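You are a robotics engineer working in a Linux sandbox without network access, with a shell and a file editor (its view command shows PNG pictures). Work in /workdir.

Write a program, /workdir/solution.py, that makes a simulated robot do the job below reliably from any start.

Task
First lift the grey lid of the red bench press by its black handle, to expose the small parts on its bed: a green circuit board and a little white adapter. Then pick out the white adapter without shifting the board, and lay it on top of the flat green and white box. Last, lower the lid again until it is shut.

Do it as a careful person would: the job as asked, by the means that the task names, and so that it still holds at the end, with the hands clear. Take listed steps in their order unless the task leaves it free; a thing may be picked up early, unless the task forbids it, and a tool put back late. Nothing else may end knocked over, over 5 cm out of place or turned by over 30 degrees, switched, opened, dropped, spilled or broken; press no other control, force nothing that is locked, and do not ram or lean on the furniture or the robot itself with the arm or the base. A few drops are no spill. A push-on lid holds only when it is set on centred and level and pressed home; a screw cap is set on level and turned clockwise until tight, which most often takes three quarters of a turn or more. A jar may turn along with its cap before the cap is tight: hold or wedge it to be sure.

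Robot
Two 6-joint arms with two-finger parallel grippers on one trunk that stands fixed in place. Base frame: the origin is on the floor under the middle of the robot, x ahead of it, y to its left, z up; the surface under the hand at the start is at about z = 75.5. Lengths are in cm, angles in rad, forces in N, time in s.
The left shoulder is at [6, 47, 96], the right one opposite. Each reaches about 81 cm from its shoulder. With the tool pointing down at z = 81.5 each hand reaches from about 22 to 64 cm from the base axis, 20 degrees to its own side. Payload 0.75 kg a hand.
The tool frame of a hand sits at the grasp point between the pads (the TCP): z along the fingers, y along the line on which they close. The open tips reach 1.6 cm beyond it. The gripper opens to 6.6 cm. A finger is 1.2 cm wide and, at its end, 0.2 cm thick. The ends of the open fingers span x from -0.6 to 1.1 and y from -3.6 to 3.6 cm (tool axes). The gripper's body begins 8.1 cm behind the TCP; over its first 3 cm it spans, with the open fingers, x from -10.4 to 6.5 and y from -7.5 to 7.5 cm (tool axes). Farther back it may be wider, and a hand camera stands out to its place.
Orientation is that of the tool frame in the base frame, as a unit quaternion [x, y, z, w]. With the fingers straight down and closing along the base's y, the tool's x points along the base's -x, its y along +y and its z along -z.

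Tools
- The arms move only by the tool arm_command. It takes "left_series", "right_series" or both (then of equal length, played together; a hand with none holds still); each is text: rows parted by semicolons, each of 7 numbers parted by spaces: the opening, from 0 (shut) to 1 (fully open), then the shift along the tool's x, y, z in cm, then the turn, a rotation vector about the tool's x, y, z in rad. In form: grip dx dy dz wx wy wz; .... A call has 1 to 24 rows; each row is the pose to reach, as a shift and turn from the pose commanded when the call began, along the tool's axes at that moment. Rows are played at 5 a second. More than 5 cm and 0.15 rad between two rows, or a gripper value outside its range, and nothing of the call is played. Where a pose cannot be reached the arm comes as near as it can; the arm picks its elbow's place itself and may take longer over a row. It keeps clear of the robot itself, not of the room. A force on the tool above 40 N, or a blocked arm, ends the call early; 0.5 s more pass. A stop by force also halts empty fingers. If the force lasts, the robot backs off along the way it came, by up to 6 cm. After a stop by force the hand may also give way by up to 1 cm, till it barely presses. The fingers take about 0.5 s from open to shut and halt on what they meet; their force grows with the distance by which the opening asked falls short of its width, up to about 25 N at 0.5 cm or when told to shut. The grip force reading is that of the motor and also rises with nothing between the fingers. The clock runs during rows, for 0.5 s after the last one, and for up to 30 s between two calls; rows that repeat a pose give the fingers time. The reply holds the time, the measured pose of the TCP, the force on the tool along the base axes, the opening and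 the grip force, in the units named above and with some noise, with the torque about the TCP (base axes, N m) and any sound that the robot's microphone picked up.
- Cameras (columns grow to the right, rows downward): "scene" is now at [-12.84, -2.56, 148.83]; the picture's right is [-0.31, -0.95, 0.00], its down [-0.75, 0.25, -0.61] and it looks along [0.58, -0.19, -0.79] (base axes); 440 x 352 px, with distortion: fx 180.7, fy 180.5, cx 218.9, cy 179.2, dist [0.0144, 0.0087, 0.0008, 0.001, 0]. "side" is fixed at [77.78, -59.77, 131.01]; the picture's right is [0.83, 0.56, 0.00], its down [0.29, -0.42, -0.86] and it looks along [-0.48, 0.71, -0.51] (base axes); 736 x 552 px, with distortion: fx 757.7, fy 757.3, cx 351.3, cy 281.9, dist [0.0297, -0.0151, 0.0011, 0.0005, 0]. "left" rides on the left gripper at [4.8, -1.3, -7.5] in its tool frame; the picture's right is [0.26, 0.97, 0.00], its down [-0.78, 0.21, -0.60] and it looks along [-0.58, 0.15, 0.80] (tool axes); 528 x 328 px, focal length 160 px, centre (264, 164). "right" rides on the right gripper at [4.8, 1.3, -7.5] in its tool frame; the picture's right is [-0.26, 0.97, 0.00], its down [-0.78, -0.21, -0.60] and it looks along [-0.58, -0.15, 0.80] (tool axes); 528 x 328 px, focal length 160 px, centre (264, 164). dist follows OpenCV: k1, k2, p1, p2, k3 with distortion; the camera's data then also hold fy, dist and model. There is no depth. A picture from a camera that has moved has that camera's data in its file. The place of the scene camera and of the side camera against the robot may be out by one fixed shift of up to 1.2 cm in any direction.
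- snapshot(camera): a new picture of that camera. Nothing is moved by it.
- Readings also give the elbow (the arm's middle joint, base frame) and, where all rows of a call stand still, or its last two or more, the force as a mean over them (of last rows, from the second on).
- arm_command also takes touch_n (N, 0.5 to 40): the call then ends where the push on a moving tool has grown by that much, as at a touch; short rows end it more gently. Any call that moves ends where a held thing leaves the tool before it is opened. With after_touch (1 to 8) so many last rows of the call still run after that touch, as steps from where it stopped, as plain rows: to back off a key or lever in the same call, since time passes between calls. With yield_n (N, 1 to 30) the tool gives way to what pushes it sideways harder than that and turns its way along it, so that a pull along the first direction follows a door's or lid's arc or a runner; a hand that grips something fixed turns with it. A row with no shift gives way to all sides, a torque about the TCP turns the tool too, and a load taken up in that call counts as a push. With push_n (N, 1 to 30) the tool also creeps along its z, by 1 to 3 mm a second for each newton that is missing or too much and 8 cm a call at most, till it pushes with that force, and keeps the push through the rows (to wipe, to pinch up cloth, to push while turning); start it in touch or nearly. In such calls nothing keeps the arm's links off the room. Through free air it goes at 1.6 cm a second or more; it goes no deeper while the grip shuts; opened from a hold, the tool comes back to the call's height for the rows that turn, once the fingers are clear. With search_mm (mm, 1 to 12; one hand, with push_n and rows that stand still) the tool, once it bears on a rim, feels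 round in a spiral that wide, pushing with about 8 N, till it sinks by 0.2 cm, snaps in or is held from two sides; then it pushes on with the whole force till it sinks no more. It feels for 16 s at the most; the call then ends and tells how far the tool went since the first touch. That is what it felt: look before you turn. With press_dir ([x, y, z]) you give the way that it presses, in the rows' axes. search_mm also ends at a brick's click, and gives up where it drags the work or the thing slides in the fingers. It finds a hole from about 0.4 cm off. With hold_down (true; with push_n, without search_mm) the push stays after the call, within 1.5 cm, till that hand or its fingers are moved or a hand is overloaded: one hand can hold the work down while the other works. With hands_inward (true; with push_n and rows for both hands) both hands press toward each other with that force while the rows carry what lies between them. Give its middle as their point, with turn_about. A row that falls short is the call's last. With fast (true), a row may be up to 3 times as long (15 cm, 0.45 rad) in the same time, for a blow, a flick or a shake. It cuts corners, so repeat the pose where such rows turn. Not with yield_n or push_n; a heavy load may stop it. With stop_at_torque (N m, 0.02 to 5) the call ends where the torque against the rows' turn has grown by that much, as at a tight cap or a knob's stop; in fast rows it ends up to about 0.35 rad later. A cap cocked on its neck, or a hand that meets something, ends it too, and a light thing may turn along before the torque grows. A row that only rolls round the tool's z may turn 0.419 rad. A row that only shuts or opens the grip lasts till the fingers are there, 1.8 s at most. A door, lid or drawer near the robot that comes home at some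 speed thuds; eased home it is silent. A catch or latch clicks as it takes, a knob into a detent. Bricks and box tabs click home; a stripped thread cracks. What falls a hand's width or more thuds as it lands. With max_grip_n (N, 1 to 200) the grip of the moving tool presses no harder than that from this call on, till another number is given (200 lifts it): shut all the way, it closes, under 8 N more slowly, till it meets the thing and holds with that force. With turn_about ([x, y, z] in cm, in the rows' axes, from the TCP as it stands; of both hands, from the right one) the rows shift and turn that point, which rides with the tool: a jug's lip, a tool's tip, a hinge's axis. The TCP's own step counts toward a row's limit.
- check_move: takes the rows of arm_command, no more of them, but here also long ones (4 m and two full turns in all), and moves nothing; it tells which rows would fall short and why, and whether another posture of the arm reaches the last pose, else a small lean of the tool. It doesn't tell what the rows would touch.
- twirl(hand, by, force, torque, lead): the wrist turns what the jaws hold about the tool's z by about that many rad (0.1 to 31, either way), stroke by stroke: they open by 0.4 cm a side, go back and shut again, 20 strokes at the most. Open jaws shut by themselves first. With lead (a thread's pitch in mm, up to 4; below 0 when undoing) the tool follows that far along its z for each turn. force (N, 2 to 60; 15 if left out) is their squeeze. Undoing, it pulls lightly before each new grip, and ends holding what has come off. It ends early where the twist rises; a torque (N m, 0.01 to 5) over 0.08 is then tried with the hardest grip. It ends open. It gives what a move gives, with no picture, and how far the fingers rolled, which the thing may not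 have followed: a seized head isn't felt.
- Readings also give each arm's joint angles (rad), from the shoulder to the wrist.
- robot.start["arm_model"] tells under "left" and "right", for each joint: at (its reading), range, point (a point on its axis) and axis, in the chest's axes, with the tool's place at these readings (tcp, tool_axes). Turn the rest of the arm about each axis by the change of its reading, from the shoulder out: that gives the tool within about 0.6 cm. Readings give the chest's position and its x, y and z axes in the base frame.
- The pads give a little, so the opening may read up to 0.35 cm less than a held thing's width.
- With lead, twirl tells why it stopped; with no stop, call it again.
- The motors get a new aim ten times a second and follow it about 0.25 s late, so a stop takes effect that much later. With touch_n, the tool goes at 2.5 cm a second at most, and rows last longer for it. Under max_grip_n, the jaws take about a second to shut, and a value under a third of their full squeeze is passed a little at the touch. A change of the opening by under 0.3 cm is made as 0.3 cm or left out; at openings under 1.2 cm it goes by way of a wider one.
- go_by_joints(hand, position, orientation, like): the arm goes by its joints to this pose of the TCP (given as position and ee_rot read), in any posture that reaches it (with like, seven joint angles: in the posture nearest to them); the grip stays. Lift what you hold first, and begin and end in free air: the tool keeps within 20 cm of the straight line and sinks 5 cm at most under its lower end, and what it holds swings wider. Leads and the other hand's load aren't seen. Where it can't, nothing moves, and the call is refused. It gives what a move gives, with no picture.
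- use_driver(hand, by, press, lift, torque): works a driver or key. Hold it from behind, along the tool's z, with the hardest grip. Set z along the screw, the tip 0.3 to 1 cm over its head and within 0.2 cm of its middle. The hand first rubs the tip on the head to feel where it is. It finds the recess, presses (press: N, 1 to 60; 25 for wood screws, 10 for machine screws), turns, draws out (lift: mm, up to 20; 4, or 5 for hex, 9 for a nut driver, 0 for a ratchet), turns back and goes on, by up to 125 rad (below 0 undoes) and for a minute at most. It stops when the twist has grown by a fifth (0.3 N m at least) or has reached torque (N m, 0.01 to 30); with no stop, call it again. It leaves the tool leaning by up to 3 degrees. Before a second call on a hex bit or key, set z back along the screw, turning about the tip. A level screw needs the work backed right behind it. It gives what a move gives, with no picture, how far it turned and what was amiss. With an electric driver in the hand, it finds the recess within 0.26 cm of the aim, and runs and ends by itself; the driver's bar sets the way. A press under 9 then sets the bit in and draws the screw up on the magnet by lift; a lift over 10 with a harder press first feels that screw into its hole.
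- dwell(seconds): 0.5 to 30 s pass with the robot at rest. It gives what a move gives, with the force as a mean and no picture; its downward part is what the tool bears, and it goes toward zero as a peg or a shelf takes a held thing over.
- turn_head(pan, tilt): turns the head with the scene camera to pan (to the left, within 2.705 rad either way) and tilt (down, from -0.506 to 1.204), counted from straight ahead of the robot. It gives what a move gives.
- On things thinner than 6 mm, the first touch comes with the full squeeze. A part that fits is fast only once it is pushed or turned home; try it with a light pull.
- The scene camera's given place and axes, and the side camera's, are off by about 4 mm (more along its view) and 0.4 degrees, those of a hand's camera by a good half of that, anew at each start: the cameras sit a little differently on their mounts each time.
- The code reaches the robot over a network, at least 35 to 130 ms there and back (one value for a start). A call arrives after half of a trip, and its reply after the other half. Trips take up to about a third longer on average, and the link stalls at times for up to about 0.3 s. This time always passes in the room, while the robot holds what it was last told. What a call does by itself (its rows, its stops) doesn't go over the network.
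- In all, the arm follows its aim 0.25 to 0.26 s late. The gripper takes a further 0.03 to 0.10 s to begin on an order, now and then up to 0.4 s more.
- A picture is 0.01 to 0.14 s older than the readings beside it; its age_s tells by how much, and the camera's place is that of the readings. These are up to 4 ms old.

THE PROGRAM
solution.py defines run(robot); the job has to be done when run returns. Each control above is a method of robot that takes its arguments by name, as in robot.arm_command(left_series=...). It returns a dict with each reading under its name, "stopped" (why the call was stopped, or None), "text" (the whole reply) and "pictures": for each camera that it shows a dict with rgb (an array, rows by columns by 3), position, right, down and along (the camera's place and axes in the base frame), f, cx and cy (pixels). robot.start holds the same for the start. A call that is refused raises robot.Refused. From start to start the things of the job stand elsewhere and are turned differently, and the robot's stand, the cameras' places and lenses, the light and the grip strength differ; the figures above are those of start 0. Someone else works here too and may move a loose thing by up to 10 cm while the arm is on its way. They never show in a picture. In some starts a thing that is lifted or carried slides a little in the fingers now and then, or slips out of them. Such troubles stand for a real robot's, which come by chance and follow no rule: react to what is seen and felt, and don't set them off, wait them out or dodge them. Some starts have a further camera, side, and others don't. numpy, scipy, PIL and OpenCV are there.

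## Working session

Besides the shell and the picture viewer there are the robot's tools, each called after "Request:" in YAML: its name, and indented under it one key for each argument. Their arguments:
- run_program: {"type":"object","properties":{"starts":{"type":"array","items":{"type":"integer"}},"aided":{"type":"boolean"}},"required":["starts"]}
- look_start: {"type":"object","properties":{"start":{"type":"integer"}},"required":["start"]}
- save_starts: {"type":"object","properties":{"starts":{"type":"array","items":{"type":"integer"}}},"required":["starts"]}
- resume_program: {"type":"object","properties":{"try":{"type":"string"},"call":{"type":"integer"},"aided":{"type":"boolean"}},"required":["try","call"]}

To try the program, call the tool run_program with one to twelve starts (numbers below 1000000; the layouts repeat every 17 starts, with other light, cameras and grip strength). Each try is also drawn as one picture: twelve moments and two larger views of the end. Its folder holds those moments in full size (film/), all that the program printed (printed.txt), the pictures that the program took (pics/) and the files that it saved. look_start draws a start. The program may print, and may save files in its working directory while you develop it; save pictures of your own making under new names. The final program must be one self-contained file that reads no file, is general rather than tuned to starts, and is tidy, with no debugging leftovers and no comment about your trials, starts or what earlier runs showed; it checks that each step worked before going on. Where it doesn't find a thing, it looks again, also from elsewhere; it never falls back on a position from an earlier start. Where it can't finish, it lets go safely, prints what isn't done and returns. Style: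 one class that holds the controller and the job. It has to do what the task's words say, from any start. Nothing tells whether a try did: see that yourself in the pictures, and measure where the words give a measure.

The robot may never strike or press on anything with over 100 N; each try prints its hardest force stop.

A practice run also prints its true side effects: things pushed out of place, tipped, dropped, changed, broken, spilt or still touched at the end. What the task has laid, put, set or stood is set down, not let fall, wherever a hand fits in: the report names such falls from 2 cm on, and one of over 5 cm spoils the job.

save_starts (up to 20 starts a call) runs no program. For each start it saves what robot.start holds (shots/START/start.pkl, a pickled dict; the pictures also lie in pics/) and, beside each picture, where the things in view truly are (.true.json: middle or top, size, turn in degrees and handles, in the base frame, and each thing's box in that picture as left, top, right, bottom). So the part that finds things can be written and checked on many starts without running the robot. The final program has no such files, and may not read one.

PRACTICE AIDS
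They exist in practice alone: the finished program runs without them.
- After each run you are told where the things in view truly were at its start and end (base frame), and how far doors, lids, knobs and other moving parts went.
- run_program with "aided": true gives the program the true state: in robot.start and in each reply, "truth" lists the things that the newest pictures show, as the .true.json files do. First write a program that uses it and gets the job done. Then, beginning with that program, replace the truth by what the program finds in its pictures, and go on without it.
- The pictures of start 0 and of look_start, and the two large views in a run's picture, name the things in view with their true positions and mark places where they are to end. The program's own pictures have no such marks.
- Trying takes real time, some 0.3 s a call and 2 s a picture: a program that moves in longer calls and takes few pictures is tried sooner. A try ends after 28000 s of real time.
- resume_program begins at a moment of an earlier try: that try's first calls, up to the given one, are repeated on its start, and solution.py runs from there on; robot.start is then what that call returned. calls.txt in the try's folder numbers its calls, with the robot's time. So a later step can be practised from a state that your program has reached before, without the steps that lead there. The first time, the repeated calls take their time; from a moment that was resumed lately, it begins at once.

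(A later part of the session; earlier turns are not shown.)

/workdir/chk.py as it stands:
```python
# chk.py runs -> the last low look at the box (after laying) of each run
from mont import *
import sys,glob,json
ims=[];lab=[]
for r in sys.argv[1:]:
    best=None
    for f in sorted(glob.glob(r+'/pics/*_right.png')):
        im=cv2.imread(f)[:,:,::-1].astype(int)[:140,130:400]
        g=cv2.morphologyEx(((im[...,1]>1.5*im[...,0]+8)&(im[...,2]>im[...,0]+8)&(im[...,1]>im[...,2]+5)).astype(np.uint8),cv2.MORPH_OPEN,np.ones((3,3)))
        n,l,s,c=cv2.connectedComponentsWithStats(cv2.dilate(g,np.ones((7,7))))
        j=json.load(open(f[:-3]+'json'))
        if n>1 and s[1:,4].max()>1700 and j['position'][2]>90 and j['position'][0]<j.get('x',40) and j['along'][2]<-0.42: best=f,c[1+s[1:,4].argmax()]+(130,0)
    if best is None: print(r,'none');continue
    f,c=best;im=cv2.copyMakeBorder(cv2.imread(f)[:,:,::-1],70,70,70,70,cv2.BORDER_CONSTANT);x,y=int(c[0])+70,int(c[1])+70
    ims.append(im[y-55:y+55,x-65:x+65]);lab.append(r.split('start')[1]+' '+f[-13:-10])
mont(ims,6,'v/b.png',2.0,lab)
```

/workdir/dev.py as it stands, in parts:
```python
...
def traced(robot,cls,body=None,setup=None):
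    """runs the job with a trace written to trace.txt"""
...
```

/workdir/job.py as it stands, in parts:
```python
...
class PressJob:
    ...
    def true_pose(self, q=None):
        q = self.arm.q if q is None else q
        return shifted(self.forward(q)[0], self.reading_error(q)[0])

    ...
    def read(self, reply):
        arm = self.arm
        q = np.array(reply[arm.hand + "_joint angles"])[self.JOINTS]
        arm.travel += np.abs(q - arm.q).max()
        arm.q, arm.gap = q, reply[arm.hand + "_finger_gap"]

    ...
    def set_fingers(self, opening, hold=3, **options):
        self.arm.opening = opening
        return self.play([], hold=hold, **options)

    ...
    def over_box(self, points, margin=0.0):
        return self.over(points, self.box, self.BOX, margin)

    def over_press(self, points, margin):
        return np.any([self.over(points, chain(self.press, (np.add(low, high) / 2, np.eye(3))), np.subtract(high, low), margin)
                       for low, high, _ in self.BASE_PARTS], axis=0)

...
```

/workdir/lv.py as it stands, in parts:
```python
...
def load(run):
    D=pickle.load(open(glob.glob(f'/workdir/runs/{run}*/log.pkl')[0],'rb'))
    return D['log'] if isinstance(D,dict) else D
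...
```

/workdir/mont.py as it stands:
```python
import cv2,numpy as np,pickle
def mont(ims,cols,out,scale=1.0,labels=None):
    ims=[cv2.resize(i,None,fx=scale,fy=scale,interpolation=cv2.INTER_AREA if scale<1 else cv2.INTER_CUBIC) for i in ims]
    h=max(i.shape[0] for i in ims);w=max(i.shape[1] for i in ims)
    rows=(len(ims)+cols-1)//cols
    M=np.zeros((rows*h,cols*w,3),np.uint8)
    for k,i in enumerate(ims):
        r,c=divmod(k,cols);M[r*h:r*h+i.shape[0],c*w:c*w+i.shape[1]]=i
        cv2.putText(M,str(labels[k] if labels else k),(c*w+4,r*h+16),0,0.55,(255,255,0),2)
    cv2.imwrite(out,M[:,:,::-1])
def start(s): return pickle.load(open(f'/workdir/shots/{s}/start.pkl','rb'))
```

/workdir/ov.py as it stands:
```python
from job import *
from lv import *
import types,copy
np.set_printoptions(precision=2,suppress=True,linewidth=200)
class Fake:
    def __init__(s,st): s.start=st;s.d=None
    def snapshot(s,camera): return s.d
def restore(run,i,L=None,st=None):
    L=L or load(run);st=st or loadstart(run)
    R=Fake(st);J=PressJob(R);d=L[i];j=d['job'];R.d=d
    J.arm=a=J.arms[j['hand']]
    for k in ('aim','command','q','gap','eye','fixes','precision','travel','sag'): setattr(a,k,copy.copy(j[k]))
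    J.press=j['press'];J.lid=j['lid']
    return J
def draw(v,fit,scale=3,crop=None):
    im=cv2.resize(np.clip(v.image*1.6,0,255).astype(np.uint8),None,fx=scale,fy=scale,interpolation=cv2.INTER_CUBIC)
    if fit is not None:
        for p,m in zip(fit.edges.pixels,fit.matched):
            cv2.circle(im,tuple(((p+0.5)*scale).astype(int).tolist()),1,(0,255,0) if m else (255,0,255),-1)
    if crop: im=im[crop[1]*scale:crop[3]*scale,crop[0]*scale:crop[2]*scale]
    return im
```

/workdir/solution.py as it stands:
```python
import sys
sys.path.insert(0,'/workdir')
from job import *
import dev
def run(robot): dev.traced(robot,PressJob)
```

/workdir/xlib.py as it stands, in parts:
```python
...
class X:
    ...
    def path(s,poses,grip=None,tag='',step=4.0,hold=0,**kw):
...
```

Request:
run_program:
  starts: [103,104,105,106,107,108,109,110]
  aided: true

```text
start 103: the program ran to its end; ended at 139 s after 100 calls; force stops 0; side effects: none; picture: runs/017_start103/film.png
truly, at the start (base frame, cm): press lid middle [53.9, -13.5, 79.2], turned to -0.7 degrees (shut 0.0, open 110.0); battery box middle [38.1, -21.4, 76.4], turned -106.0 degrees; glue tin middle [52.5, 1.5, 76.9], turned -90.0 degrees; steel screw dish middle [52.7, 10.0, 76.8], turned 90.0 degrees; test button middle [50.0, -41.0, 77.5], slid to -0.0 (shut 0.0, open 0.2); wireless charging pad middle [53.0, -30.0, 77.0], turned -90.0 degrees; battery tester middle [52.0, -45.0, 78.2], turned -90.0 degrees; blue glue brush middle [50.5, 23.1, 76.3], turned 92.0 degrees; bonding press middle [53.3, -13.5, 77.7], turned -90.0 degrees; green circuit board middle [53.4, -17.5, 77.6], turned 90.0 degrees; heat switch middle [62.2, -47.6, 79.0], turned to -12.0 degrees (shut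 -12.0, open 12.0); tape roll middle [66.2, 4.5, 77.0], turned 90.0 degrees; blue circuit board middle [48.5, -58.0, 75.6], turned -84.0 degrees; screen warming plate middle [70.0, -41.0, 79.8], turned -90.0 degrees; small black battery middle [66.7, 10.0, 76.2], turned 82.0 degrees; spray head middle [75.1, 4.5, 88.4], turned 128.0 degrees
truly, at the end (base frame, cm): press lid middle [54.0, -13.5, 79.0], turned to -3.1 degrees (shut 0.0, open 110.0); battery box middle [38.1, -20.7, 76.4], turned -106.0 degrees; green circuit board middle [53.4, -17.5, 77.6], turned 90.0 degrees; bonding press middle [53.3, -13.5, 77.7], turned -90.0 degrees; glue tin middle [52.5, 1.5, 76.9], turned -90.0 degrees; wireless charging pad middle [53.0, -30.0, 77.0], turned -90.0 degrees; steel screw dish middle [52.7, 10.0, 76.8], turned 90.0 degrees; tape roll middle [66.2, 4.5, 77.0], turned 90.0 degrees; test button middle [50.0, -41.0, 77.5], slid to -0.0 (shut 0.0, open 0.2); spray head middle [75.1, 4.5, 88.4], turned 128.0 degrees; spray trigger middle [76.5, 2.8, 95.2], turned to -0.0 degrees (shut 0.0, open 22.0); glass cleaner bottle middle [74.0, 6.0, 85.6], turned 128.0 degrees; battery tester middle [52.0, -45.0, 78.2], turned -90.0 degrees; small black battery middle [66.7, 10.0, 76.2], turned 82.0 degrees; steel tweezers middle [52.3, 36.0, 76.3], turned 86.0 degrees; tweezer arm middle [52.6, 34.9, 76.3], turned to -0.0 degrees (shut 0.0, open 4.0)
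truly, parts that move: press lid turns from 0 (shut) to 110 (open) degrees: -0.7 at the start, -3.1 to 110 on the way, -3.1 at the end; test button slides from 0 (shut) to 2 (open) mm: -0 at the start, -0 to -0 on the way, -0 at the end; heat switch turns from -12 (shut) to 12 (open) degrees: -12 at the start, -12 to -12 on the way, -12 at the end; tweezer arm turns from 0 (shut) to 4 (open) degrees: -0 at the start, -0 to -0 on the way, -0 at the end; bath lid turns from 0 (shut) to 105 (open) degrees: -0 at the start, -0 to -0 on the way, -0 at the end; spray trigger turns from 0 (shut) to 22 (open) degrees: -0 at the start, -0 to -0 on the way, -0 at the end
Done: the adapter lies on the box and the lid is shut.
calls 100 t 138.6 15 lift_handle thud | 93 swing_by_strip thud

start 104: the program ran to its end; ended at 138 s after 104 calls; force stops 0; side effects: none; picture: runs/017_start104/film.png
truly, at the start (base frame, cm): press lid middle [48.9, -3.5, 79.2], turned to -0.7 degrees (shut 0.0, open 110.0); battery box middle [31.5, -17.5, 76.4], turned 135.0 degrees; glue tin middle [47.5, 11.5, 76.9], turned -90.0 degrees; steel screw dish middle [47.7, 20.0, 76.8], turned 90.0 degrees; bonding press middle [48.3, -3.5, 77.7], turned -90.0 degrees; green circuit board middle [48.4, -7.5, 77.6], turned 90.0 degrees; blue glue brush middle [45.5, 33.1, 76.3], turned 92.0 degrees; tape roll middle [61.2, 14.5, 77.0], turned 90.0 degrees; spray head middle [70.1, 14.5, 88.4], turned 128.0 degrees; small black battery middle [61.7, 20.0, 76.2], turned 82.0 degrees; spray trigger middle [71.5, 12.8, 95.2], turned to -0.0 degrees (shut 0.0, open 22.0); glass cleaner bottle middle [69.0, 16.0, 85.6], turned 128.0 degrees; wireless charging pad middle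 [48.0, -20.0, 77.0], turned -90.0 degrees; steel tweezers middle [47.3, 46.0, 76.3], turned 86.0 degrees; tweezer arm middle [47.6, 44.9, 76.3], turned to -0.0 degrees (shut 0.0, open 4.0); battery tester middle [47.0, -35.0, 78.2], turned -90.0 degrees
truly, at the end (base frame, cm): press lid middle [49.0, -3.5, 79.0], turned to -3.1 degrees (shut 0.0, open 110.0); battery box middle [31.6, -17.5, 76.4], turned 135.0 degrees; green circuit board middle [48.4, -7.5, 77.6], turned 90.0 degrees; bonding press middle [48.3, -3.5, 77.7], turned -90.0 degrees; glue tin middle [47.5, 11.5, 76.9], turned -90.0 degrees; wireless charging pad middle [48.0, -20.0, 77.0], turned -90.0 degrees; steel screw dish middle [47.7, 20.0, 76.8], turned 90.0 degrees; tape roll middle [61.2, 14.5, 77.0], turned 90.0 degrees; test button middle [45.0, -31.0, 77.5], slid to -0.0 (shut 0.0, open 0.2); spray head middle [70.1, 14.5, 88.4], turned 128.0 degrees; steel tweezers middle [47.3, 46.0, 76.3], turned 86.0 degrees; tweezer arm middle [47.6, 44.9, 76.3], turned to -0.0 degrees (shut 0.0, open 4.0); spray trigger middle [71.5, 12.8, 95.2], turned to -0.0 degrees (shut 0.0, open 22.0); blue glue brush middle [45.5, 33.1, 76.3], turned 92.0 degrees; glass cleaner bottle middle [69.0, 16.0, 85.6], turned 128.0 degrees; battery tester middle [47.0, -35.0, 78.2], turned -90.0 degrees
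truly, parts that move: press lid turns from 0 (shut) to 110 (open) degrees: -0.7 at the start, -3.1 to 110 on the way, -3.1 at the end; spray trigger turns from 0 (shut) to 22 (open) degrees: -0 at the start, -0 to -0 on the way, -0 at the end; tweezer arm turns from 0 (shut) to 4 (open) degrees: -0 at the start, -0 to -0 on the way, -0 at the end; test button slides from 0 (shut) to 2 (open) mm: -0 at the start, -0 to -0 on the way, -0 at the end; heat switch turns from -12 (shut) to 12 (open) degrees: -12 at the start, -12 to -12 on the way, -12 at the end
Done: the adapter lies on the box and the lid is shut.
calls 104 t 137.6

start 105: the program ran to its end; ended at 140 s after 110 calls; force stops 1, the hardest at 40 N; side effects: none; picture: runs/017_start105/film.png
truly, at the start (base frame, cm): press lid middle [53.9, -8.5, 79.2], turned to -0.7 degrees (shut 0.0, open 110.0); battery box middle [29.0, -21.5, 76.4], turned -70.0 degrees; wireless charging pad middle [53.0, -25.0, 77.0], turned -90.0 degrees; test button middle [50.0, -36.0, 77.5], slid to -0.0 (shut 0.0, open 0.2); green circuit board middle [53.4, -12.5, 77.6], turned 90.0 degrees; battery tester middle [52.0, -40.0, 78.2], turned -90.0 degrees; bonding press middle [53.3, -8.5, 77.7], turned -90.0 degrees; glue tin middle [52.5, 6.5, 76.9], turned -90.0 degrees; steel screw dish middle [52.7, 15.0, 76.8], turned 90.0 degrees; heat switch middle [62.2, -42.6, 79.0], turned to -12.0 degrees (shut -12.0, open 12.0); blue glue brush middle [50.5, 28.2, 76.3], turned 92.0 degrees; blue circuit board middle [48.5, -53.0, 75.6], turned -84.0 degrees
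truly, at the end (base frame, cm): press lid middle [54.0, -8.5, 79.0], turned to -3.1 degrees (shut 0.0, open 110.0); battery box middle [29.4, -21.7, 76.4], turned -71.0 degrees; green circuit board middle [53.4, -12.5, 77.6], turned 90.0 degrees; bonding press middle [53.3, -8.5, 77.7], turned -90.0 degrees; glue tin middle [52.5, 6.5, 76.9], turned -90.0 degrees; wireless charging pad middle [53.0, -25.0, 77.0], turned -90.0 degrees; steel screw dish middle [52.7, 15.0, 76.8], turned 90.0 degrees; test button middle [50.0, -36.0, 77.5], slid to -0.0 (shut 0.0, open 0.2); tape roll middle [66.2, 9.5, 77.0], turned 90.0 degrees; spray head middle [75.1, 9.6, 88.4], turned 128.0 degrees; spray trigger middle [76.5, 7.8, 95.2], turned to -0.0 degrees (shut 0.0, open 22.0); glass cleaner bottle middle [74.0, 11.0, 85.6], turned 128.0 degrees; battery tester middle [52.0, -40.0, 78.2], turned -90.0 degrees; small black battery middle [66.7, 15.0, 76.2], turned 82.0 degrees; steel tweezers middle [52.3, 41.0, 76.3], turned 86.0 degrees; tweezer arm middle [52.6, 39.9, 76.3], turned to -0.0 degrees (shut 0.0, open 4.0)
truly, parts that move: press lid turns from 0 (shut) to 110 (open) degrees: -0.7 at the start, -3.1 to 110 on the way, -3.1 at the end; test button slides from 0 (shut) to 2 (open) mm: -0 at the start, -0 to -0 on the way, -0 at the end; heat switch turns from -12 (shut) to 12 (open) degrees: -12 at the start, -12 to -12 on the way, -12 at the end; tweezer arm turns from 0 (shut) to 4 (open) degrees: -0 at the start, -0 to -0 on the way, -0 at the end; spray trigger turns from 0 (shut) to 22 (open) degrees: -0 at the start, -0 to -0 on the way, -0 at the end
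Done: the adapter lies on the box and the lid is shut.
calls 110 t 140.4 22 lift_handle   the force on the tool | 103 swing_by_strip thud

start 106: the program ran to its end; ended at 144 s after 111 calls; force stops 3, the hardest at 40 N; side effects: none; picture: runs/017_start106/film.png
truly, at the start (base frame, cm): press lid middle [58.9, -13.5, 79.2], turned to -0.7 degrees (shut 0.0, open 110.0); white usb adapter middle [58.1, -9.5, 77.8], turned 90.0 degrees; battery box middle [37.3, 0.0, 76.4], turned 156.0 degrees; steel screw dish middle [57.7, 10.0, 76.8], turned 90.0 degrees; glue tin middle [57.5, 1.5, 76.9], turned -90.0 degrees; blue glue brush middle [55.5, 23.1, 76.3], turned 92.0 degrees; bonding press middle [58.3, -13.5, 77.7], turned -90.0 degrees; steel tweezers middle [57.3, 36.0, 76.3], turned 86.0 degrees; tweezer arm middle [57.6, 34.9, 76.3], turned to -0.0 degrees (shut 0.0, open 4.0); green circuit board middle [58.4, -17.5, 77.6], turned 90.0 degrees; tape roll middle [71.2, 4.5, 77.0], turned 90.0 degrees; small black battery middle [71.7, 10.0, 76.2], turned 82.0 degrees; wireless charging pad middle [58.0, -30.0, 77.0], turned -90.0 degrees
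truly, at the end (base frame, cm): press lid middle [59.0, -13.5, 79.0], turned to -3.1 degrees (shut 0.0, open 110.0); white usb adapter middle [36.4, -1.9, 77.6], turned 146.0 degrees; battery box middle [37.4, 0.3, 76.4], turned 155.0 degrees; green circuit board middle [58.4, -17.5, 77.6], turned 90.0 degrees; bonding press middle [58.3, -13.5, 77.7], turned -90.0 degrees; glue tin middle [57.5, 1.5, 76.9], turned -90.0 degrees; wireless charging pad middle [58.0, -30.0, 77.0], turned -90.0 degrees; steel screw dish middle [57.7, 10.0, 76.8], turned 90.0 degrees; tape roll middle [71.2, 4.5, 77.0], turned 90.0 degrees; test button middle [55.0, -41.0, 77.5], slid to -0.0 (shut 0.0, open 0.2); spray head middle [80.1, 4.5, 88.4], turned 128.0 degrees; spray trigger middle [81.5, 2.8, 95.2], turned to -0.0 degrees (shut 0.0, open 22.0); glass cleaner bottle middle [79.0, 6.0, 85.6], turned 128.0 degrees; small black battery middle [71.7, 10.0, 76.2], turned 82.0 degrees; battery tester middle [57.0, -45.0, 78.2], turned -90.0 degrees; screen warming plate middle [75.0, -41.0, 79.8], turned -90.0 degrees
truly, parts that move: press lid turns from 0 (shut) to 110 (open) degrees: -0.7 at the start, -3.1 to 110 on the way, -3.1 at the end; tweezer arm turns from 0 (shut) to 4 (open) degrees: -0 at the start, -0 to -0 on the way, -0 at the end; spray trigger turns from 0 (shut) to 22 (open) degrees: -0 at the start, -0 to -0 on the way, -0 at the end; test button slides from 0 (shut) to 2 (open) mm: -0 at the start, -0 to -0 on the way, -0 at the end; heat switch turns from -12 (shut) to 12 (open) degrees: -12 at the start, -12 to -12 on the way, -12 at the end
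Done: the adapter lies on the box and the lid is shut.
calls 111 t 144.3 15 lift_handle thud | 18 lift_handle   the force on the tool | 32 let_go   the force on the tool | 33 let_go   the force on the tool

start 107: the program ran to its end; ended at 141 s after 112 calls; force stops 0; side effects: none; picture: runs/017_start107/film.png
truly, at the start (base frame, cm): press lid middle [48.9, -3.5, 79.2], turned to -0.7 degrees (shut 0.0, open 110.0); battery box middle [34.8, -1.2, 76.4], turned -92.0 degrees; glue tin middle [47.5, 11.5, 76.9], turned -90.0 degrees; steel screw dish middle [47.7, 20.0, 76.8], turned 90.0 degrees; bonding press middle [48.3, -3.5, 77.7], turned -90.0 degrees; green circuit board middle [48.4, -7.5, 77.6], turned 90.0 degrees; spray head middle [70.1, 14.5, 88.4], turned 128.0 degrees; blue glue brush middle [45.5, 33.1, 76.3], turned 92.0 degrees; wireless charging pad middle [48.0, -20.0, 77.0], turned -90.0 degrees; spray trigger middle [71.5, 12.8, 95.2], turned to -0.0 degrees (shut 0.0, open 22.0); tape roll middle [61.2, 14.5, 77.0], turned 90.0 degrees; test button middle [45.0, -31.0, 77.5], slid to -0.0 (shut 0.0, open 0.2); small black battery middle [61.7, 20.0, 76.2], turned 82.0 degrees; glass cleaner bottle middle [69.0, 16.0, 85.6], turned 128.0 degrees; battery tester middle [47.0, -35.0, 78.2], turned -90.0 degrees
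truly, at the end (base frame, cm): press lid middle [49.0, -3.5, 79.0], turned to -3.1 degrees (shut 0.0, open 110.0); battery box middle [35.0, -1.7, 76.4], turned -91.0 degrees; green circuit board middle [48.4, -7.5, 77.6], turned 90.0 degrees; bonding press middle [48.3, -3.5, 77.7], turned -90.0 degrees; glue tin middle [47.5, 11.5, 76.9], turned -90.0 degrees; wireless charging pad middle [48.0, -20.0, 77.0], turned -90.0 degrees; steel screw dish middle [47.7, 20.0, 76.8], turned 90.0 degrees; tape roll middle [61.2, 14.5, 77.0], turned 90.0 degrees; test button middle [45.0, -31.0, 77.5], slid to -0.0 (shut 0.0, open 0.2); spray head middle [70.1, 14.5, 88.4], turned 128.0 degrees; steel tweezers middle [47.3, 46.0, 76.3], turned 86.0 degrees; spray trigger middle [71.5, 12.8, 95.2], turned to -0.0 degrees (shut 0.0, open 22.0); blue glue brush middle [45.5, 33.1, 76.3], turned 92.0 degrees; tweezer arm middle [47.6, 44.9, 76.3], turned to -0.0 degrees (shut 0.0, open 4.0); glass cleaner bottle middle [69.0, 16.0, 85.6], turned 128.0 degrees; battery tester middle [47.0, -35.0, 78.2], turned -90.0 degrees
truly, parts that move: press lid turns from 0 (shut) to 110 (open) degrees: -0.7 at the start, -3.1 to 110 on the way, -3.1 at the end; spray trigger turns from 0 (shut) to 22 (open) degrees: -0 at the start, -0 to -0 on the way, -0 at the end; test button slides from 0 (shut) to 2 (open) mm: -0 at the start, -0 to -0 on the way, -0 at the end; tweezer arm turns from 0 (shut) to 4 (open) degrees: -0 at the start, -0 to -0 on the way, -0 at the end; heat switch turns from -12 (shut) to 12 (open) degrees: -12 at the start, -12 to -12 on the way, -12 at the end
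Done: the adapter lies on the box and the lid is shut.
calls 112 t 140.9 16 lift_handle thud

start 108: the program ran to its end; ended at 138 s after 106 calls; force stops 1, the hardest at 40 N; side effects: none; picture: runs/017_start108/film.png
truly, at the start (base frame, cm): press lid middle [48.9, -13.5, 79.2], turned to -0.7 degrees (shut 0.0, open 110.0); battery box middle [23.3, -17.8, 76.4], turned -5.0 degrees; glue tin middle [47.5, 1.5, 76.9], turned -90.0 degrees; steel screw dish middle [47.7, 10.0, 76.8], turned 90.0 degrees; green circuit board middle [48.4, -17.5, 77.6], turned 90.0 degrees; blue glue brush middle [45.5, 23.1, 76.3], turned 92.0 degrees; bonding press middle [48.3, -13.5, 77.7], turned -90.0 degrees; wireless charging pad middle [48.0, -30.0, 77.0], turned -90.0 degrees; spray head middle [70.1, 4.5, 88.4], turned 128.0 degrees; test button middle [45.0, -41.0, 77.5], slid to -0.0 (shut 0.0, open 0.2); tape roll middle [61.2, 4.5, 77.0], turned 90.0 degrees; spray trigger middle [71.5, 2.8, 95.2], turned to -0.0 degrees (shut 0.0, open 22.0)
truly, at the end (base frame, cm): press lid middle [49.0, -13.5, 79.0], turned to -3.1 degrees (shut 0.0, open 110.0); battery box middle [23.0, -17.3, 76.4], turned -6.0 degrees; green circuit board middle [48.4, -17.5, 77.6], turned 90.0 degrees; bonding press middle [48.3, -13.5, 77.7], turned -90.0 degrees; glue tin middle [47.5, 1.5, 76.9], turned -90.0 degrees; wireless charging pad middle [48.0, -30.0, 77.0], turned -90.0 degrees; steel screw dish middle [47.7, 10.0, 76.8], turned 90.0 degrees; test button middle [45.0, -41.0, 77.5], slid to -0.0 (shut 0.0, open 0.2); tape roll middle [61.2, 4.5, 77.0], turned 90.0 degrees; spray head middle [70.1, 4.5, 88.4], turned 128.0 degrees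; spray trigger middle [71.5, 2.8, 95.2], turned to -0.0 degrees (shut 0.0, open 22.0); steel tweezers middle [47.3, 36.0, 76.3], turned 86.0 degrees; tweezer arm middle [47.6, 34.9, 76.3], turned to -0.0 degrees (shut 0.0, open 4.0); glass cleaner bottle middle [69.0, 6.0, 85.6], turned 128.0 degrees; battery tester middle [47.0, -45.0, 78.2], turned -90.0 degrees; small black battery middle [61.7, 10.0, 76.2], turned 82.0 degrees
truly, parts that move: press lid turns from 0 (shut) to 110 (open) degrees: -0.7 at the start, -3.1 to 110 on the way, -3.1 at the end; test button slides from 0 (shut) to 2 (open) mm: -0 at the start, -0 to -0 on the way, -0 at the end; spray trigger turns from 0 (shut) to 22 (open) degrees: -0 at the start, -0 to -0 on the way, -0 at the end; tweezer arm turns from 0 (shut) to 4 (open) degrees: -0 at the start, -0 to -0 on the way, -0 at the end; heat switch turns from -12 (shut) to 12 (open) degrees: -12 at the start, -12 to -12 on the way, -12 at the end
Done: the adapter lies on the box and the lid is shut.
calls 106 t 138.3 15 lift_handle   the force on the tool

start 109: the program ran to its end; ended at 134 s after 101 calls; force stops 0; side effects: none; picture: runs/017_start109/film.png
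truly, at the start (base frame, cm): press lid middle [48.9, -8.5, 79.2], turned to -0.7 degrees (shut 0.0, open 110.0); battery box middle [33.6, -20.7, 76.4], turned 149.0 degrees; glue tin middle [47.5, 6.5, 76.9], turned -90.0 degrees; test button middle [45.0, -36.0, 77.5], slid to -0.0 (shut 0.0, open 0.2); steel screw dish middle [47.7, 15.0, 76.8], turned 90.0 degrees; battery tester middle [47.0, -40.0, 78.2], turned -90.0 degrees; bonding press middle [48.3, -8.5, 77.7], turned -90.0 degrees; heat switch middle [57.2, -42.6, 79.0], turned to -12.0 degrees (shut -12.0, open 12.0); wireless charging pad middle [48.0, -25.0, 77.0], turned -90.0 degrees; green circuit board middle [48.4, -12.5, 77.6], turned 90.0 degrees; screen warming plate middle [65.0, -36.0, 79.8], turned -90.0 degrees; blue circuit board middle [43.5, -53.0, 75.6], turned -84.0 degrees; tape roll middle [61.2, 9.5, 77.0], turned 90.0 degrees; blue glue brush middle [45.5, 28.1, 76.3], turned 92.0 degrees; spray head middle [70.1, 9.5, 88.4], turned 128.0 degrees; bath lid middle [64.8, -59.0, 86.9], turned to -0.0 degrees (shut 0.0, open 105.0)
truly, at the end (base frame, cm): press lid middle [48.9, -8.5, 79.0], turned to -3.1 degrees (shut 0.0, open 110.0); battery box middle [33.6, -20.5, 76.4], turned 148.0 degrees; green circuit board middle [48.4, -12.5, 77.6], turned 90.0 degrees; bonding press middle [48.3, -8.5, 77.7], turned -90.0 degrees; glue tin middle [47.5, 6.5, 76.9], turned -90.0 degrees; wireless charging pad middle [48.0, -25.0, 77.0], turned -90.0 degrees; steel screw dish middle [47.7, 15.0, 76.8], turned 90.0 degrees; tape roll middle [61.2, 9.5, 77.0], turned 90.0 degrees; test button middle [45.0, -36.0, 77.5], slid to -0.0 (shut 0.0, open 0.2); spray head middle [70.1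, 9.5, 88.4], turned 128.0 degrees; steel tweezers middle [47.3, 41.0, 76.3], turned 86.0 degrees; spray trigger middle [71.5, 7.8, 95.2], turned to -0.0 degrees (shut 0.0, open 22.0); tweezer arm middle [47.6, 39.9, 76.3], turned to -0.0 degrees (shut 0.0, open 4.0); glass cleaner bottle middle [69.0, 11.0, 85.6], turned 128.0 degrees; battery tester middle [47.0, -40.0, 78.2], turned -90.0 degrees; small black battery middle [61.7, 15.0, 76.2], turned 82.0 degrees
truly, parts that move: press lid turns from 0 (shut) to 110 (open) degrees: -0.7 at the start, -3.1 to 110 on the way, -3.1 at the end; test button slides from 0 (shut) to 2 (open) mm: -0 at the start, -0 to -0 on the way, -0 at the end; heat switch turns from -12 (shut) to 12 (open) degrees: -12 at the start, -12 to -12 on the way, -12 at the end; bath lid turns from 0 (shut) to 105 (open) degrees: -0 at the start, -0 to -0 on the way, -0 at the end; tweezer arm turns from 0 (shut) to 4 (open) degrees: -0 at the start, -0 to -0 on the way, -0 at the end; spray trigger turns from 0 (shut) to 22 (open) degrees: -0 at the start, -0 to -0 on the way, -0 at the end
Done: the adapter lies on the box and the lid is shut.
calls 101 t 133.9 17 lift_handle thud | 94 swing_by_strip thud

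start 110: the program ran to its end; ended at 135 s after 103 calls; force stops 0; side effects: none; picture: runs/017_start110/film.png
truly, at the start (base frame, cm): press lid middle [53.9, -8.5, 79.2], turned to -0.7 degrees (shut 0.0, open 110.0); battery box middle [39.9, -22.8, 76.4], turned -172.0 degrees; glue tin middle [52.5, 6.5, 76.9], turned -90.0 degrees; steel screw dish middle [52.7, 15.0, 76.8], turned 90.0 degrees; wireless charging pad middle [53.0, -25.0, 77.0], turned -90.0 degrees; test button middle [50.0, -36.0, 77.5], slid to -0.0 (shut 0.0, open 0.2); green circuit board middle [53.4, -12.5, 77.6], turned 90.0 degrees; blue glue brush middle [50.5, 28.1, 76.3], turned 92.0 degrees; battery tester middle [52.0, -40.0, 78.2], turned -90.0 degrees; bonding press middle [53.3, -8.5, 77.7], turned -90.0 degrees; heat switch middle [62.2, -42.6, 79.0], turned to -12.0 degrees (shut -12.0, open 12.0); tape roll middle [66.2, 9.5, 77.0], turned 90.0 degrees; small black battery middle [66.7, 15.0, 76.2], turned 82.0 degrees; spray head middle [75.1, 9.5, 88.4], turned 128.0 degrees; screen warming plate middle [70.0, -36.0, 79.8], turned -90.0 degrees; blue circuit board middle [48.5, -53.0, 75.6], turned -84.0 degrees
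truly, at the end (base frame, cm): press lid middle [54.0, -8.5, 79.0], turned to -3.1 degrees (shut 0.0, open 110.0); battery box middle [40.0, -22.6, 76.4], turned -172.0 degrees; green circuit board middle [53.4, -12.5, 77.6], turned 90.0 degrees; bonding press middle [53.3, -8.5, 77.7], turned -90.0 degrees; glue tin middle [52.5, 6.5, 76.9], turned -90.0 degrees; wireless charging pad middle [53.0, -25.0, 77.0], turned -90.0 degrees; steel screw dish middle [52.7, 15.0, 76.8], turned 90.0 degrees; tape roll middle [66.2, 9.5, 77.0], turned 90.0 degrees; test button middle [50.0, -36.0, 77.5], slid to -0.0 (shut 0.0, open 0.2); spray head middle [75.1, 9.5, 88.4], turned 128.0 degrees; spray trigger middle [76.5, 7.8, 95.2], turned to -0.0 degrees (shut 0.0, open 22.0); glass cleaner bottle middle [74.0, 11.0, 85.6], turned 128.0 degrees; battery tester middle [52.0, -40.0, 78.2], turned -90.0 degrees; small black battery middle [66.7, 15.0, 76.2], turned 82.0 degrees; steel tweezers middle [52.3, 41.0, 76.3], turned 86.0 degrees; blue glue brush middle [50.5, 28.1, 76.3], turned 92.0 degrees
truly, parts that move: press lid turns from 0 (shut) to 110 (open) degrees: -0.7 at the start, -3.1 to 110 on the way, -3.1 at the end; test button slides from 0 (shut) to 2 (open) mm: -0 at the start, -0 to -0 on the way, -0 at the end; heat switch turns from -12 (shut) to 12 (open) degrees: -12 at the start, -12 to -12 on the way, -12 at the end; spray trigger turns from 0 (shut) to 22 (open) degrees: -0 at the start, -0 to -0 on the way, -0 at the end
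Done: the adapter lies on the box and the lid is shut.
calls 103 t 135.2 16 lift_handle thud | 96 swing_by_strip thud
```

```bash
cd /workdir && python chk.py runs/017_* && cat ts.sh && ./ts.sh 017_start103 | cut -c1-200 | head -120
```

```text
#!/bin/bash
# short trace: ts.sh run [pattern]
grep -v " travel \| settle  " runs/$1/trace.txt | grep -v "see_press      True q 0.[789]" | grep "${2:-.}" | sed 's/array//g; s/  */ /g' | cut -c1-170
 2 9.4 calibrate_eye True el 1.38 F 17
 4 10.5 lift_handle choose [93. 16.] el 1.63 F 18
 14 26.1 lift_handle set_fingers tip [ 50.18 -15.06 82.13] gap 0.99 el 1.60 F 6
 15 27.1 lift_handle note_stage hand 0.5 d 0.35 deeper 0.24 gap 1.00 el 1.57 F 18
 16 28.1 lift_handle note_stage hand 7.2 d 0.39 deeper 0.44 gap 1.04 el 1.52 F 35
 17 29.1 lift_handle note_stage hand 19.6 d 0.66 deeper 0.49 gap 1.04 el 1.45 F 32
 19 30.1 lift_handle note_stage hand 32.3 d 1.08 deeper 0.27 gap 1.02 el 1.36 F 27
 20 31.9 lift_handle note_stage hand 43.0 d 1.06 deeper 0.07 gap 1.00 el 1.28 F 27
 22 32.9 lift_handle note_stage hand 53.3 d 0.96 deeper -0.09 gap 1.02 el 1.19 F 26
 23 34.5 lift_handle note_stage hand 64.1 d 0.93 deeper -0.09 gap 1.02 el 1.09 F 26
 25 35.8 lift_handle note_stage hand 75.1 d 0.98 deeper -0.09 gap 1.02 el 0.97 F 27
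 28 41.3 let_go set_fingers tip [ 62.72 -14.38 86.44] gap 1.50 el 0.76 F 1
 29 43.5 let_go raise_shoulder tip [ 63.94 -15.3 88.41] gap 1.50 el 0.72 F 8
 35 52.7 find_adapter see_board s 1.59 [ 53. -18.3 77.64] true [53.4, -17.5, 77.6] el 1.61 F 19
 35 52.7 find_adapter see_adapter True s b1.58 d-0.00 (([ 53. , -10.2 , 77.44]), -1, 'bed') true [53.1, -9.5, 77.8] 90.0 el 1.61 F 19
 35 52.7 pick_adapter choose_pinch heading -1 angle 0 lean 20 cost 0.9 room 1.70 el 1.61 F 19
 37 56.1 pick_adapter see_adapter True s b1.71 (([ 52.9 , -10.3 , 77.44]), 0, 'bed') true [53.1, -9.5, 77.8] 90.0 el 1.13 F 21
 39 58.1 pick_adapter see_adapter True s b1.42 (([ 53. , -10.3 , 77.44]), 0, 'bed') true [53.1, -9.5, 77.8] 90.0 el 1.06 F 21
 49 69.3 pick_adapter lower_to_touch True [ 0.97 0.87 0.49 0.06 0.06 -0.01] el 1.00 F 8
 50 71.3 pick_adapter set_fingers tip [ 53.43 -10. 77.68] gap 0.97 el 1.01 F 12
 52 72.6 find_box see_box True s 1.90 [ 37.4 -22.2 77.3] true [38.1, -21.4, 76.4] el 0.97 F 8
 52 72.6 lay_adapter choose heading 38 lean 15 el 0.97 F 8
 56 80.7 lay_adapter see_box True s 1.38 [ 37.4 -22.2 77.3] true [38.1, -21.4, 76.4] el 2.06 F 16
 67 92.8 lay_adapter lower_to_touch True [ 2.08 1.93 1.77 1.27 1.02 0.64 0.37 0.13 0.03 -0.06 -0.02] el 2.05 F 20
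 68 94.3 let_go set_fingers tip [ 39.09 -22.54 77.47] gap 2.35 el 2.04 F 22
 69 96.1 let_go raise_shoulder tip [ 39.71 -22.13 78.06] gap 2.36 el 2.03 F 9
 73 99.8 find_adapter see_box True s 1.80 [ 37.69 -21.4 77.3 ] true [38.1, -20.7, 76.4] el 2.11 F 15
 73 99.8 find_adapter see_adapter True s b0.11 b1.56 d0.10 (([ 38.39, -22.6 , 77.3 ]), 38, 'box') true [38.6, -21.9, 77.6] 128.0 el 2.11 F 15
 75 104.5 swing_by_strip choose 20.0 el 1.60 F 16
 80 110.7 swing_by_strip see_press True q 0.62 lid 109.7 true 110.0 el 0.98 F 13
 87 119.0 swing_by_strip set_fingers tip [ 61.07 -21.75 86.46] gap 2.40 el 0.95 F 29
 94 132.6 let_go set_fingers tip [ 50.4 -21.84 78.3 ] gap 3.20 el 1.94 F 5
 95 134.6 let_go raise_shoulder tip [ 51.26 -21.33 80.08] gap 3.11 el 1.93 F 7
```

View /workdir/v/b.png

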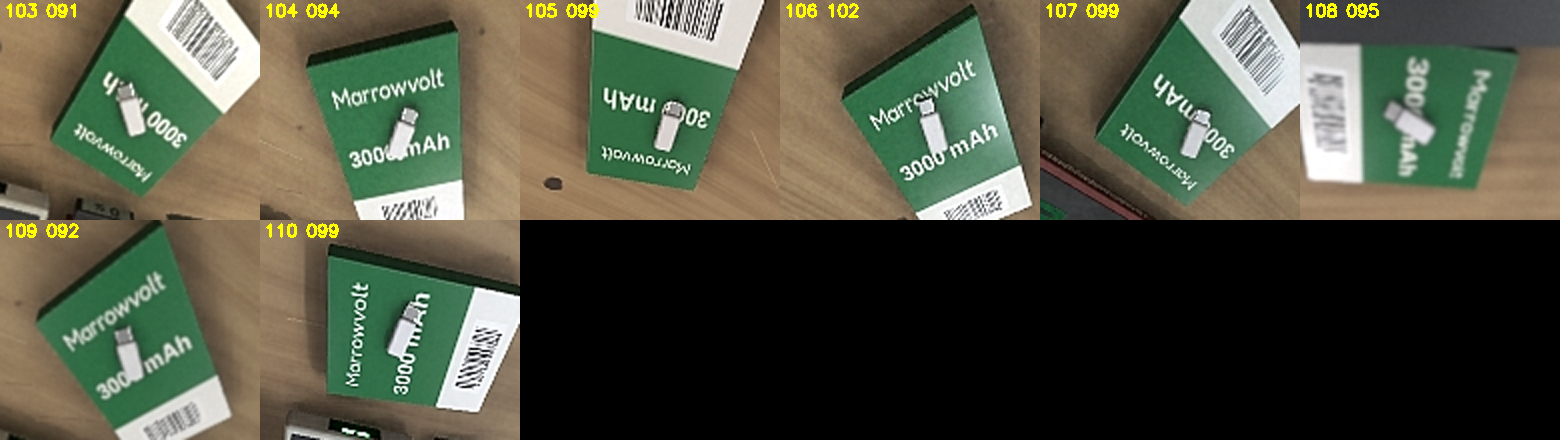

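```bash
cd /workdir && cat jd.py; python - <<'E'
import pickle,numpy as np
np.set_printoptions(precision=2,suppress=True,linewidth=200)
for r,rng in (('103',list(range(13,18))+list(range(87,96))),('104',list(range(88,100))),('110',range(92,99)),('109',range(90,96))):
    L=pickle.load(open(f'runs/017_start{r}/log.pkl','rb'))['log'];print(r)
    for i in rng:
        d=L[i]
        if d['call']=='arm_command':
            print(i,d['tag'],d['t'],len(d['kw']['right_series'].split(';')),np.array(d['right_position']),d['right_finger_gap'],np.array(d['right_wrist_force']),d.get('heard'),d['truth'].get('press lid',{}).get('now'))
        else: print(i,d['call'],d['truth'].get('press lid',{}).get('now'))
E
```

```text
from ov import *
import sys
def show(r,a,b):
    L=load(r);st=loadstart(r);prev=None;pc=None
    for i in range(a,b):
        d=L[i]
        if 'right_wrist_force' not in d: continue
        J=restore(r,i,L,st)
        q=np.array(d['right_joint angles'])[J.JOINTS];c=d['job']['command']
        if prev is not None: print(i,d['t'],len(d['kw']['right_series'].split(';')),'dc',((c-pc)*1000).round().astype(int),'dq',((q-prev)*1000).round().astype(int),'c-q',((c-q)*1000).round().astype(int),'sag %.3f'%d['job']['sag'],np.array(d['right_wrist_force']).round(),d['right_finger_gap'],d['right_position'][2],d['truth'].get('press lid',{}).get('now'),d.get('heard') or '')
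        prev=q;pc=c
if __name__=='__main__':
    show('012_start21',44,56);print();show('012_start9',44,53);print();show('012_start8',86,97)
103
13 lift_handle 22.9 2 [ 50.45 -14.95  83.84] 2.99 [3.3 0.7 6. ] None -0.7
14 lift_handle 26.1 3 [ 50.4  -14.97  83.73] 0.99 [-0.4 -0.8  5.6] None -1.3
15 lift_handle 27.1 2 [ 50.42 -14.95  84.33] 1.0 [ -9.9  -3.7 -14.2] thud 0.3
16 lift_handle 28.1 2 [ 50.86 -14.67  85.19] 1.04 [-31.6 -14.7  -0.2] None 6.2
17 lift_handle 29.1 2 [ 52.15 -14.11  86.55] 1.04 [-29.7 -11.6   1.8] None 19.7
87 swing_by_strip 119.0 3 [ 61.17 -21.3   88.06] 2.4 [-26.  -12.2   0.1] None 110.0
88 swing_by_strip 121.2 8 [ 54.28 -21.47  87.37] 2.4 [15.3  9.7 -4. ] None 62.3
89 snapshot 62.0
90 swing_by_strip 123.5 5 [ 51.08 -21.78  83.97] 2.4 [-0.3  2.2  2.2] None 29.5
91 snapshot 28.6
92 swing_by_strip 126.0 6 [ 50.32 -21.91  81.49] 2.4 [1.1 0.7 0.5] None 10.4
93 swing_by_strip 131.2 23 [ 50.25 -21.95  79.58] 2.4 [-3.5 -1.1  8.1] thud -3.0
94 let_go 132.6 3 [ 50.32 -22.07  79.58] 3.2 [-1.   1.1  5. ] None -3.1
95 let_go 134.6 7 [ 51.1  -21.55  81.28] 3.11 [-1.1 -0.1 -6.8] None -3.0
104
88 swing_by_strip 114.5 2 [ 54.81 -10.98  90.69] 3.25 [-18.6 -15.4  -2.8] None 110.0
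89 swing_by_strip 115.5 2 [ 55.05 -11.05  90.74] 3.25 [-11.4  -8.8   0.5] None 110.0
90 swing_by_strip 116.7 3 [ 56.04 -11.17  88.25] 3.25 [-20.7 -16.9  -1.3] None 110.0
91 swing_by_strip 118.1 3 [ 56.04 -11.07  88.28] 2.38 [-14.3 -10.5   1.7] None 110.0
92 swing_by_strip 120.3 8 [ 49.13 -11.14  87.53] 2.38 [11.7 13.9  0.2] None 62.1
93 snapshot 61.4
94 swing_by_strip 122.8 6 [ 45.76 -11.28  84.12] 2.38 [3.7 5.5 0.4] None 30.1
95 snapshot 29.6
96 swing_by_strip 125.3 6 [ 44.87 -11.37  81.73] 2.38 [3.6 3.8 0.8] None 12.6
97 swing_by_strip 130.5 23 [ 44.63 -11.48  79.5 ] 2.38 [3.3 5.4 0.2] None -2.4
98 let_go 131.9 3 [ 44.73 -11.65  79.56] 3.19 [-0.3 -1.3  4.8] None -3.1
99 let_go 133.9 7 [ 45.07 -11.21  80.29] 3.15 [-2.8 -5.3 -9.9] None -3.0
110
92 snapshot 61.7
93 swing_by_strip 121.2 5 [ 51.48 -16.93  83.99] 2.41 [0.8 2.6 1.8] None 29.4
94 snapshot 28.9
95 swing_by_strip 123.6 6 [ 50.75 -16.93  81.7 ] 2.38 [0.  0.3 1.2] None 11.3
96 swing_by_strip 128.4 21 [ 50.7  -16.9   79.72] 2.38 [-1.9 -0.8  4.6] thud -3.0
97 let_go 129.6 3 [ 50.76 -16.92  79.79] 3.17 [-0.8  0.3  3.9] None -3.1
98 let_go 131.7 7 [ 51.31 -16.52  81.03] 3.17 [-3.  -1.1 -8.8] None -3.0
109
90 snapshot 60.7
91 swing_by_strip 119.8 5 [ 46.49 -17.    84.04] 2.38 [2.5 5.3 1.1] None 28.7
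92 snapshot 28.1
93 swing_by_strip 122.2 6 [ 45.76 -17.06  81.72] 2.4 [ 1.5  2.6 -0.1] None 10.5
94 swing_by_strip 127.1 21 [ 45.71 -17.05  79.84] 2.38 [-3.1 -1.2  7.5] thud -3.0
95 let_go 128.5 3 [ 45.8  -17.19  79.8 ] 3.18 [-0.3  0.1  5.3] None -3.1
```

```bash
cd /workdir && cat > sol_force.py <<'E'
import sys
sys.path.insert(0,'/workdir')
from job import *
import dev
MODE=open('/workdir/mode.txt').read().split()
class Forced(PressJob):
    picks=0;drops=0
    def choose_pinch(self):
        self.picks+=1
        if 'end' in MODE and self.picks==1:
            keep=self.place_pinch
            self.place_pinch=lambda p:(lambda r:(r[0],r[1] if p.width>2 else 0))(keep(p))
            try: return super().choose_pinch()
            finally: del self.place_pinch
        return super().choose_pinch()
    def holds_adapter(self):
        if 'drop' in MODE and not self.drops and self.arm.opening==0:
            p=self.true_pose();tip=p[0]+p[1]@self.TIP
            if not self.over_press(tip,float(MODE[1])) and not self.over_box(tip,1):
                self.drops=1;self.set_fingers(1.8);self.set_fingers(0)
        return super().holds_adapter()
def run(robot): dev.traced(robot,Forced)
E
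echo "end" > mode.txt; cp sol_force.py solution.py
```

```text
(no output)
```

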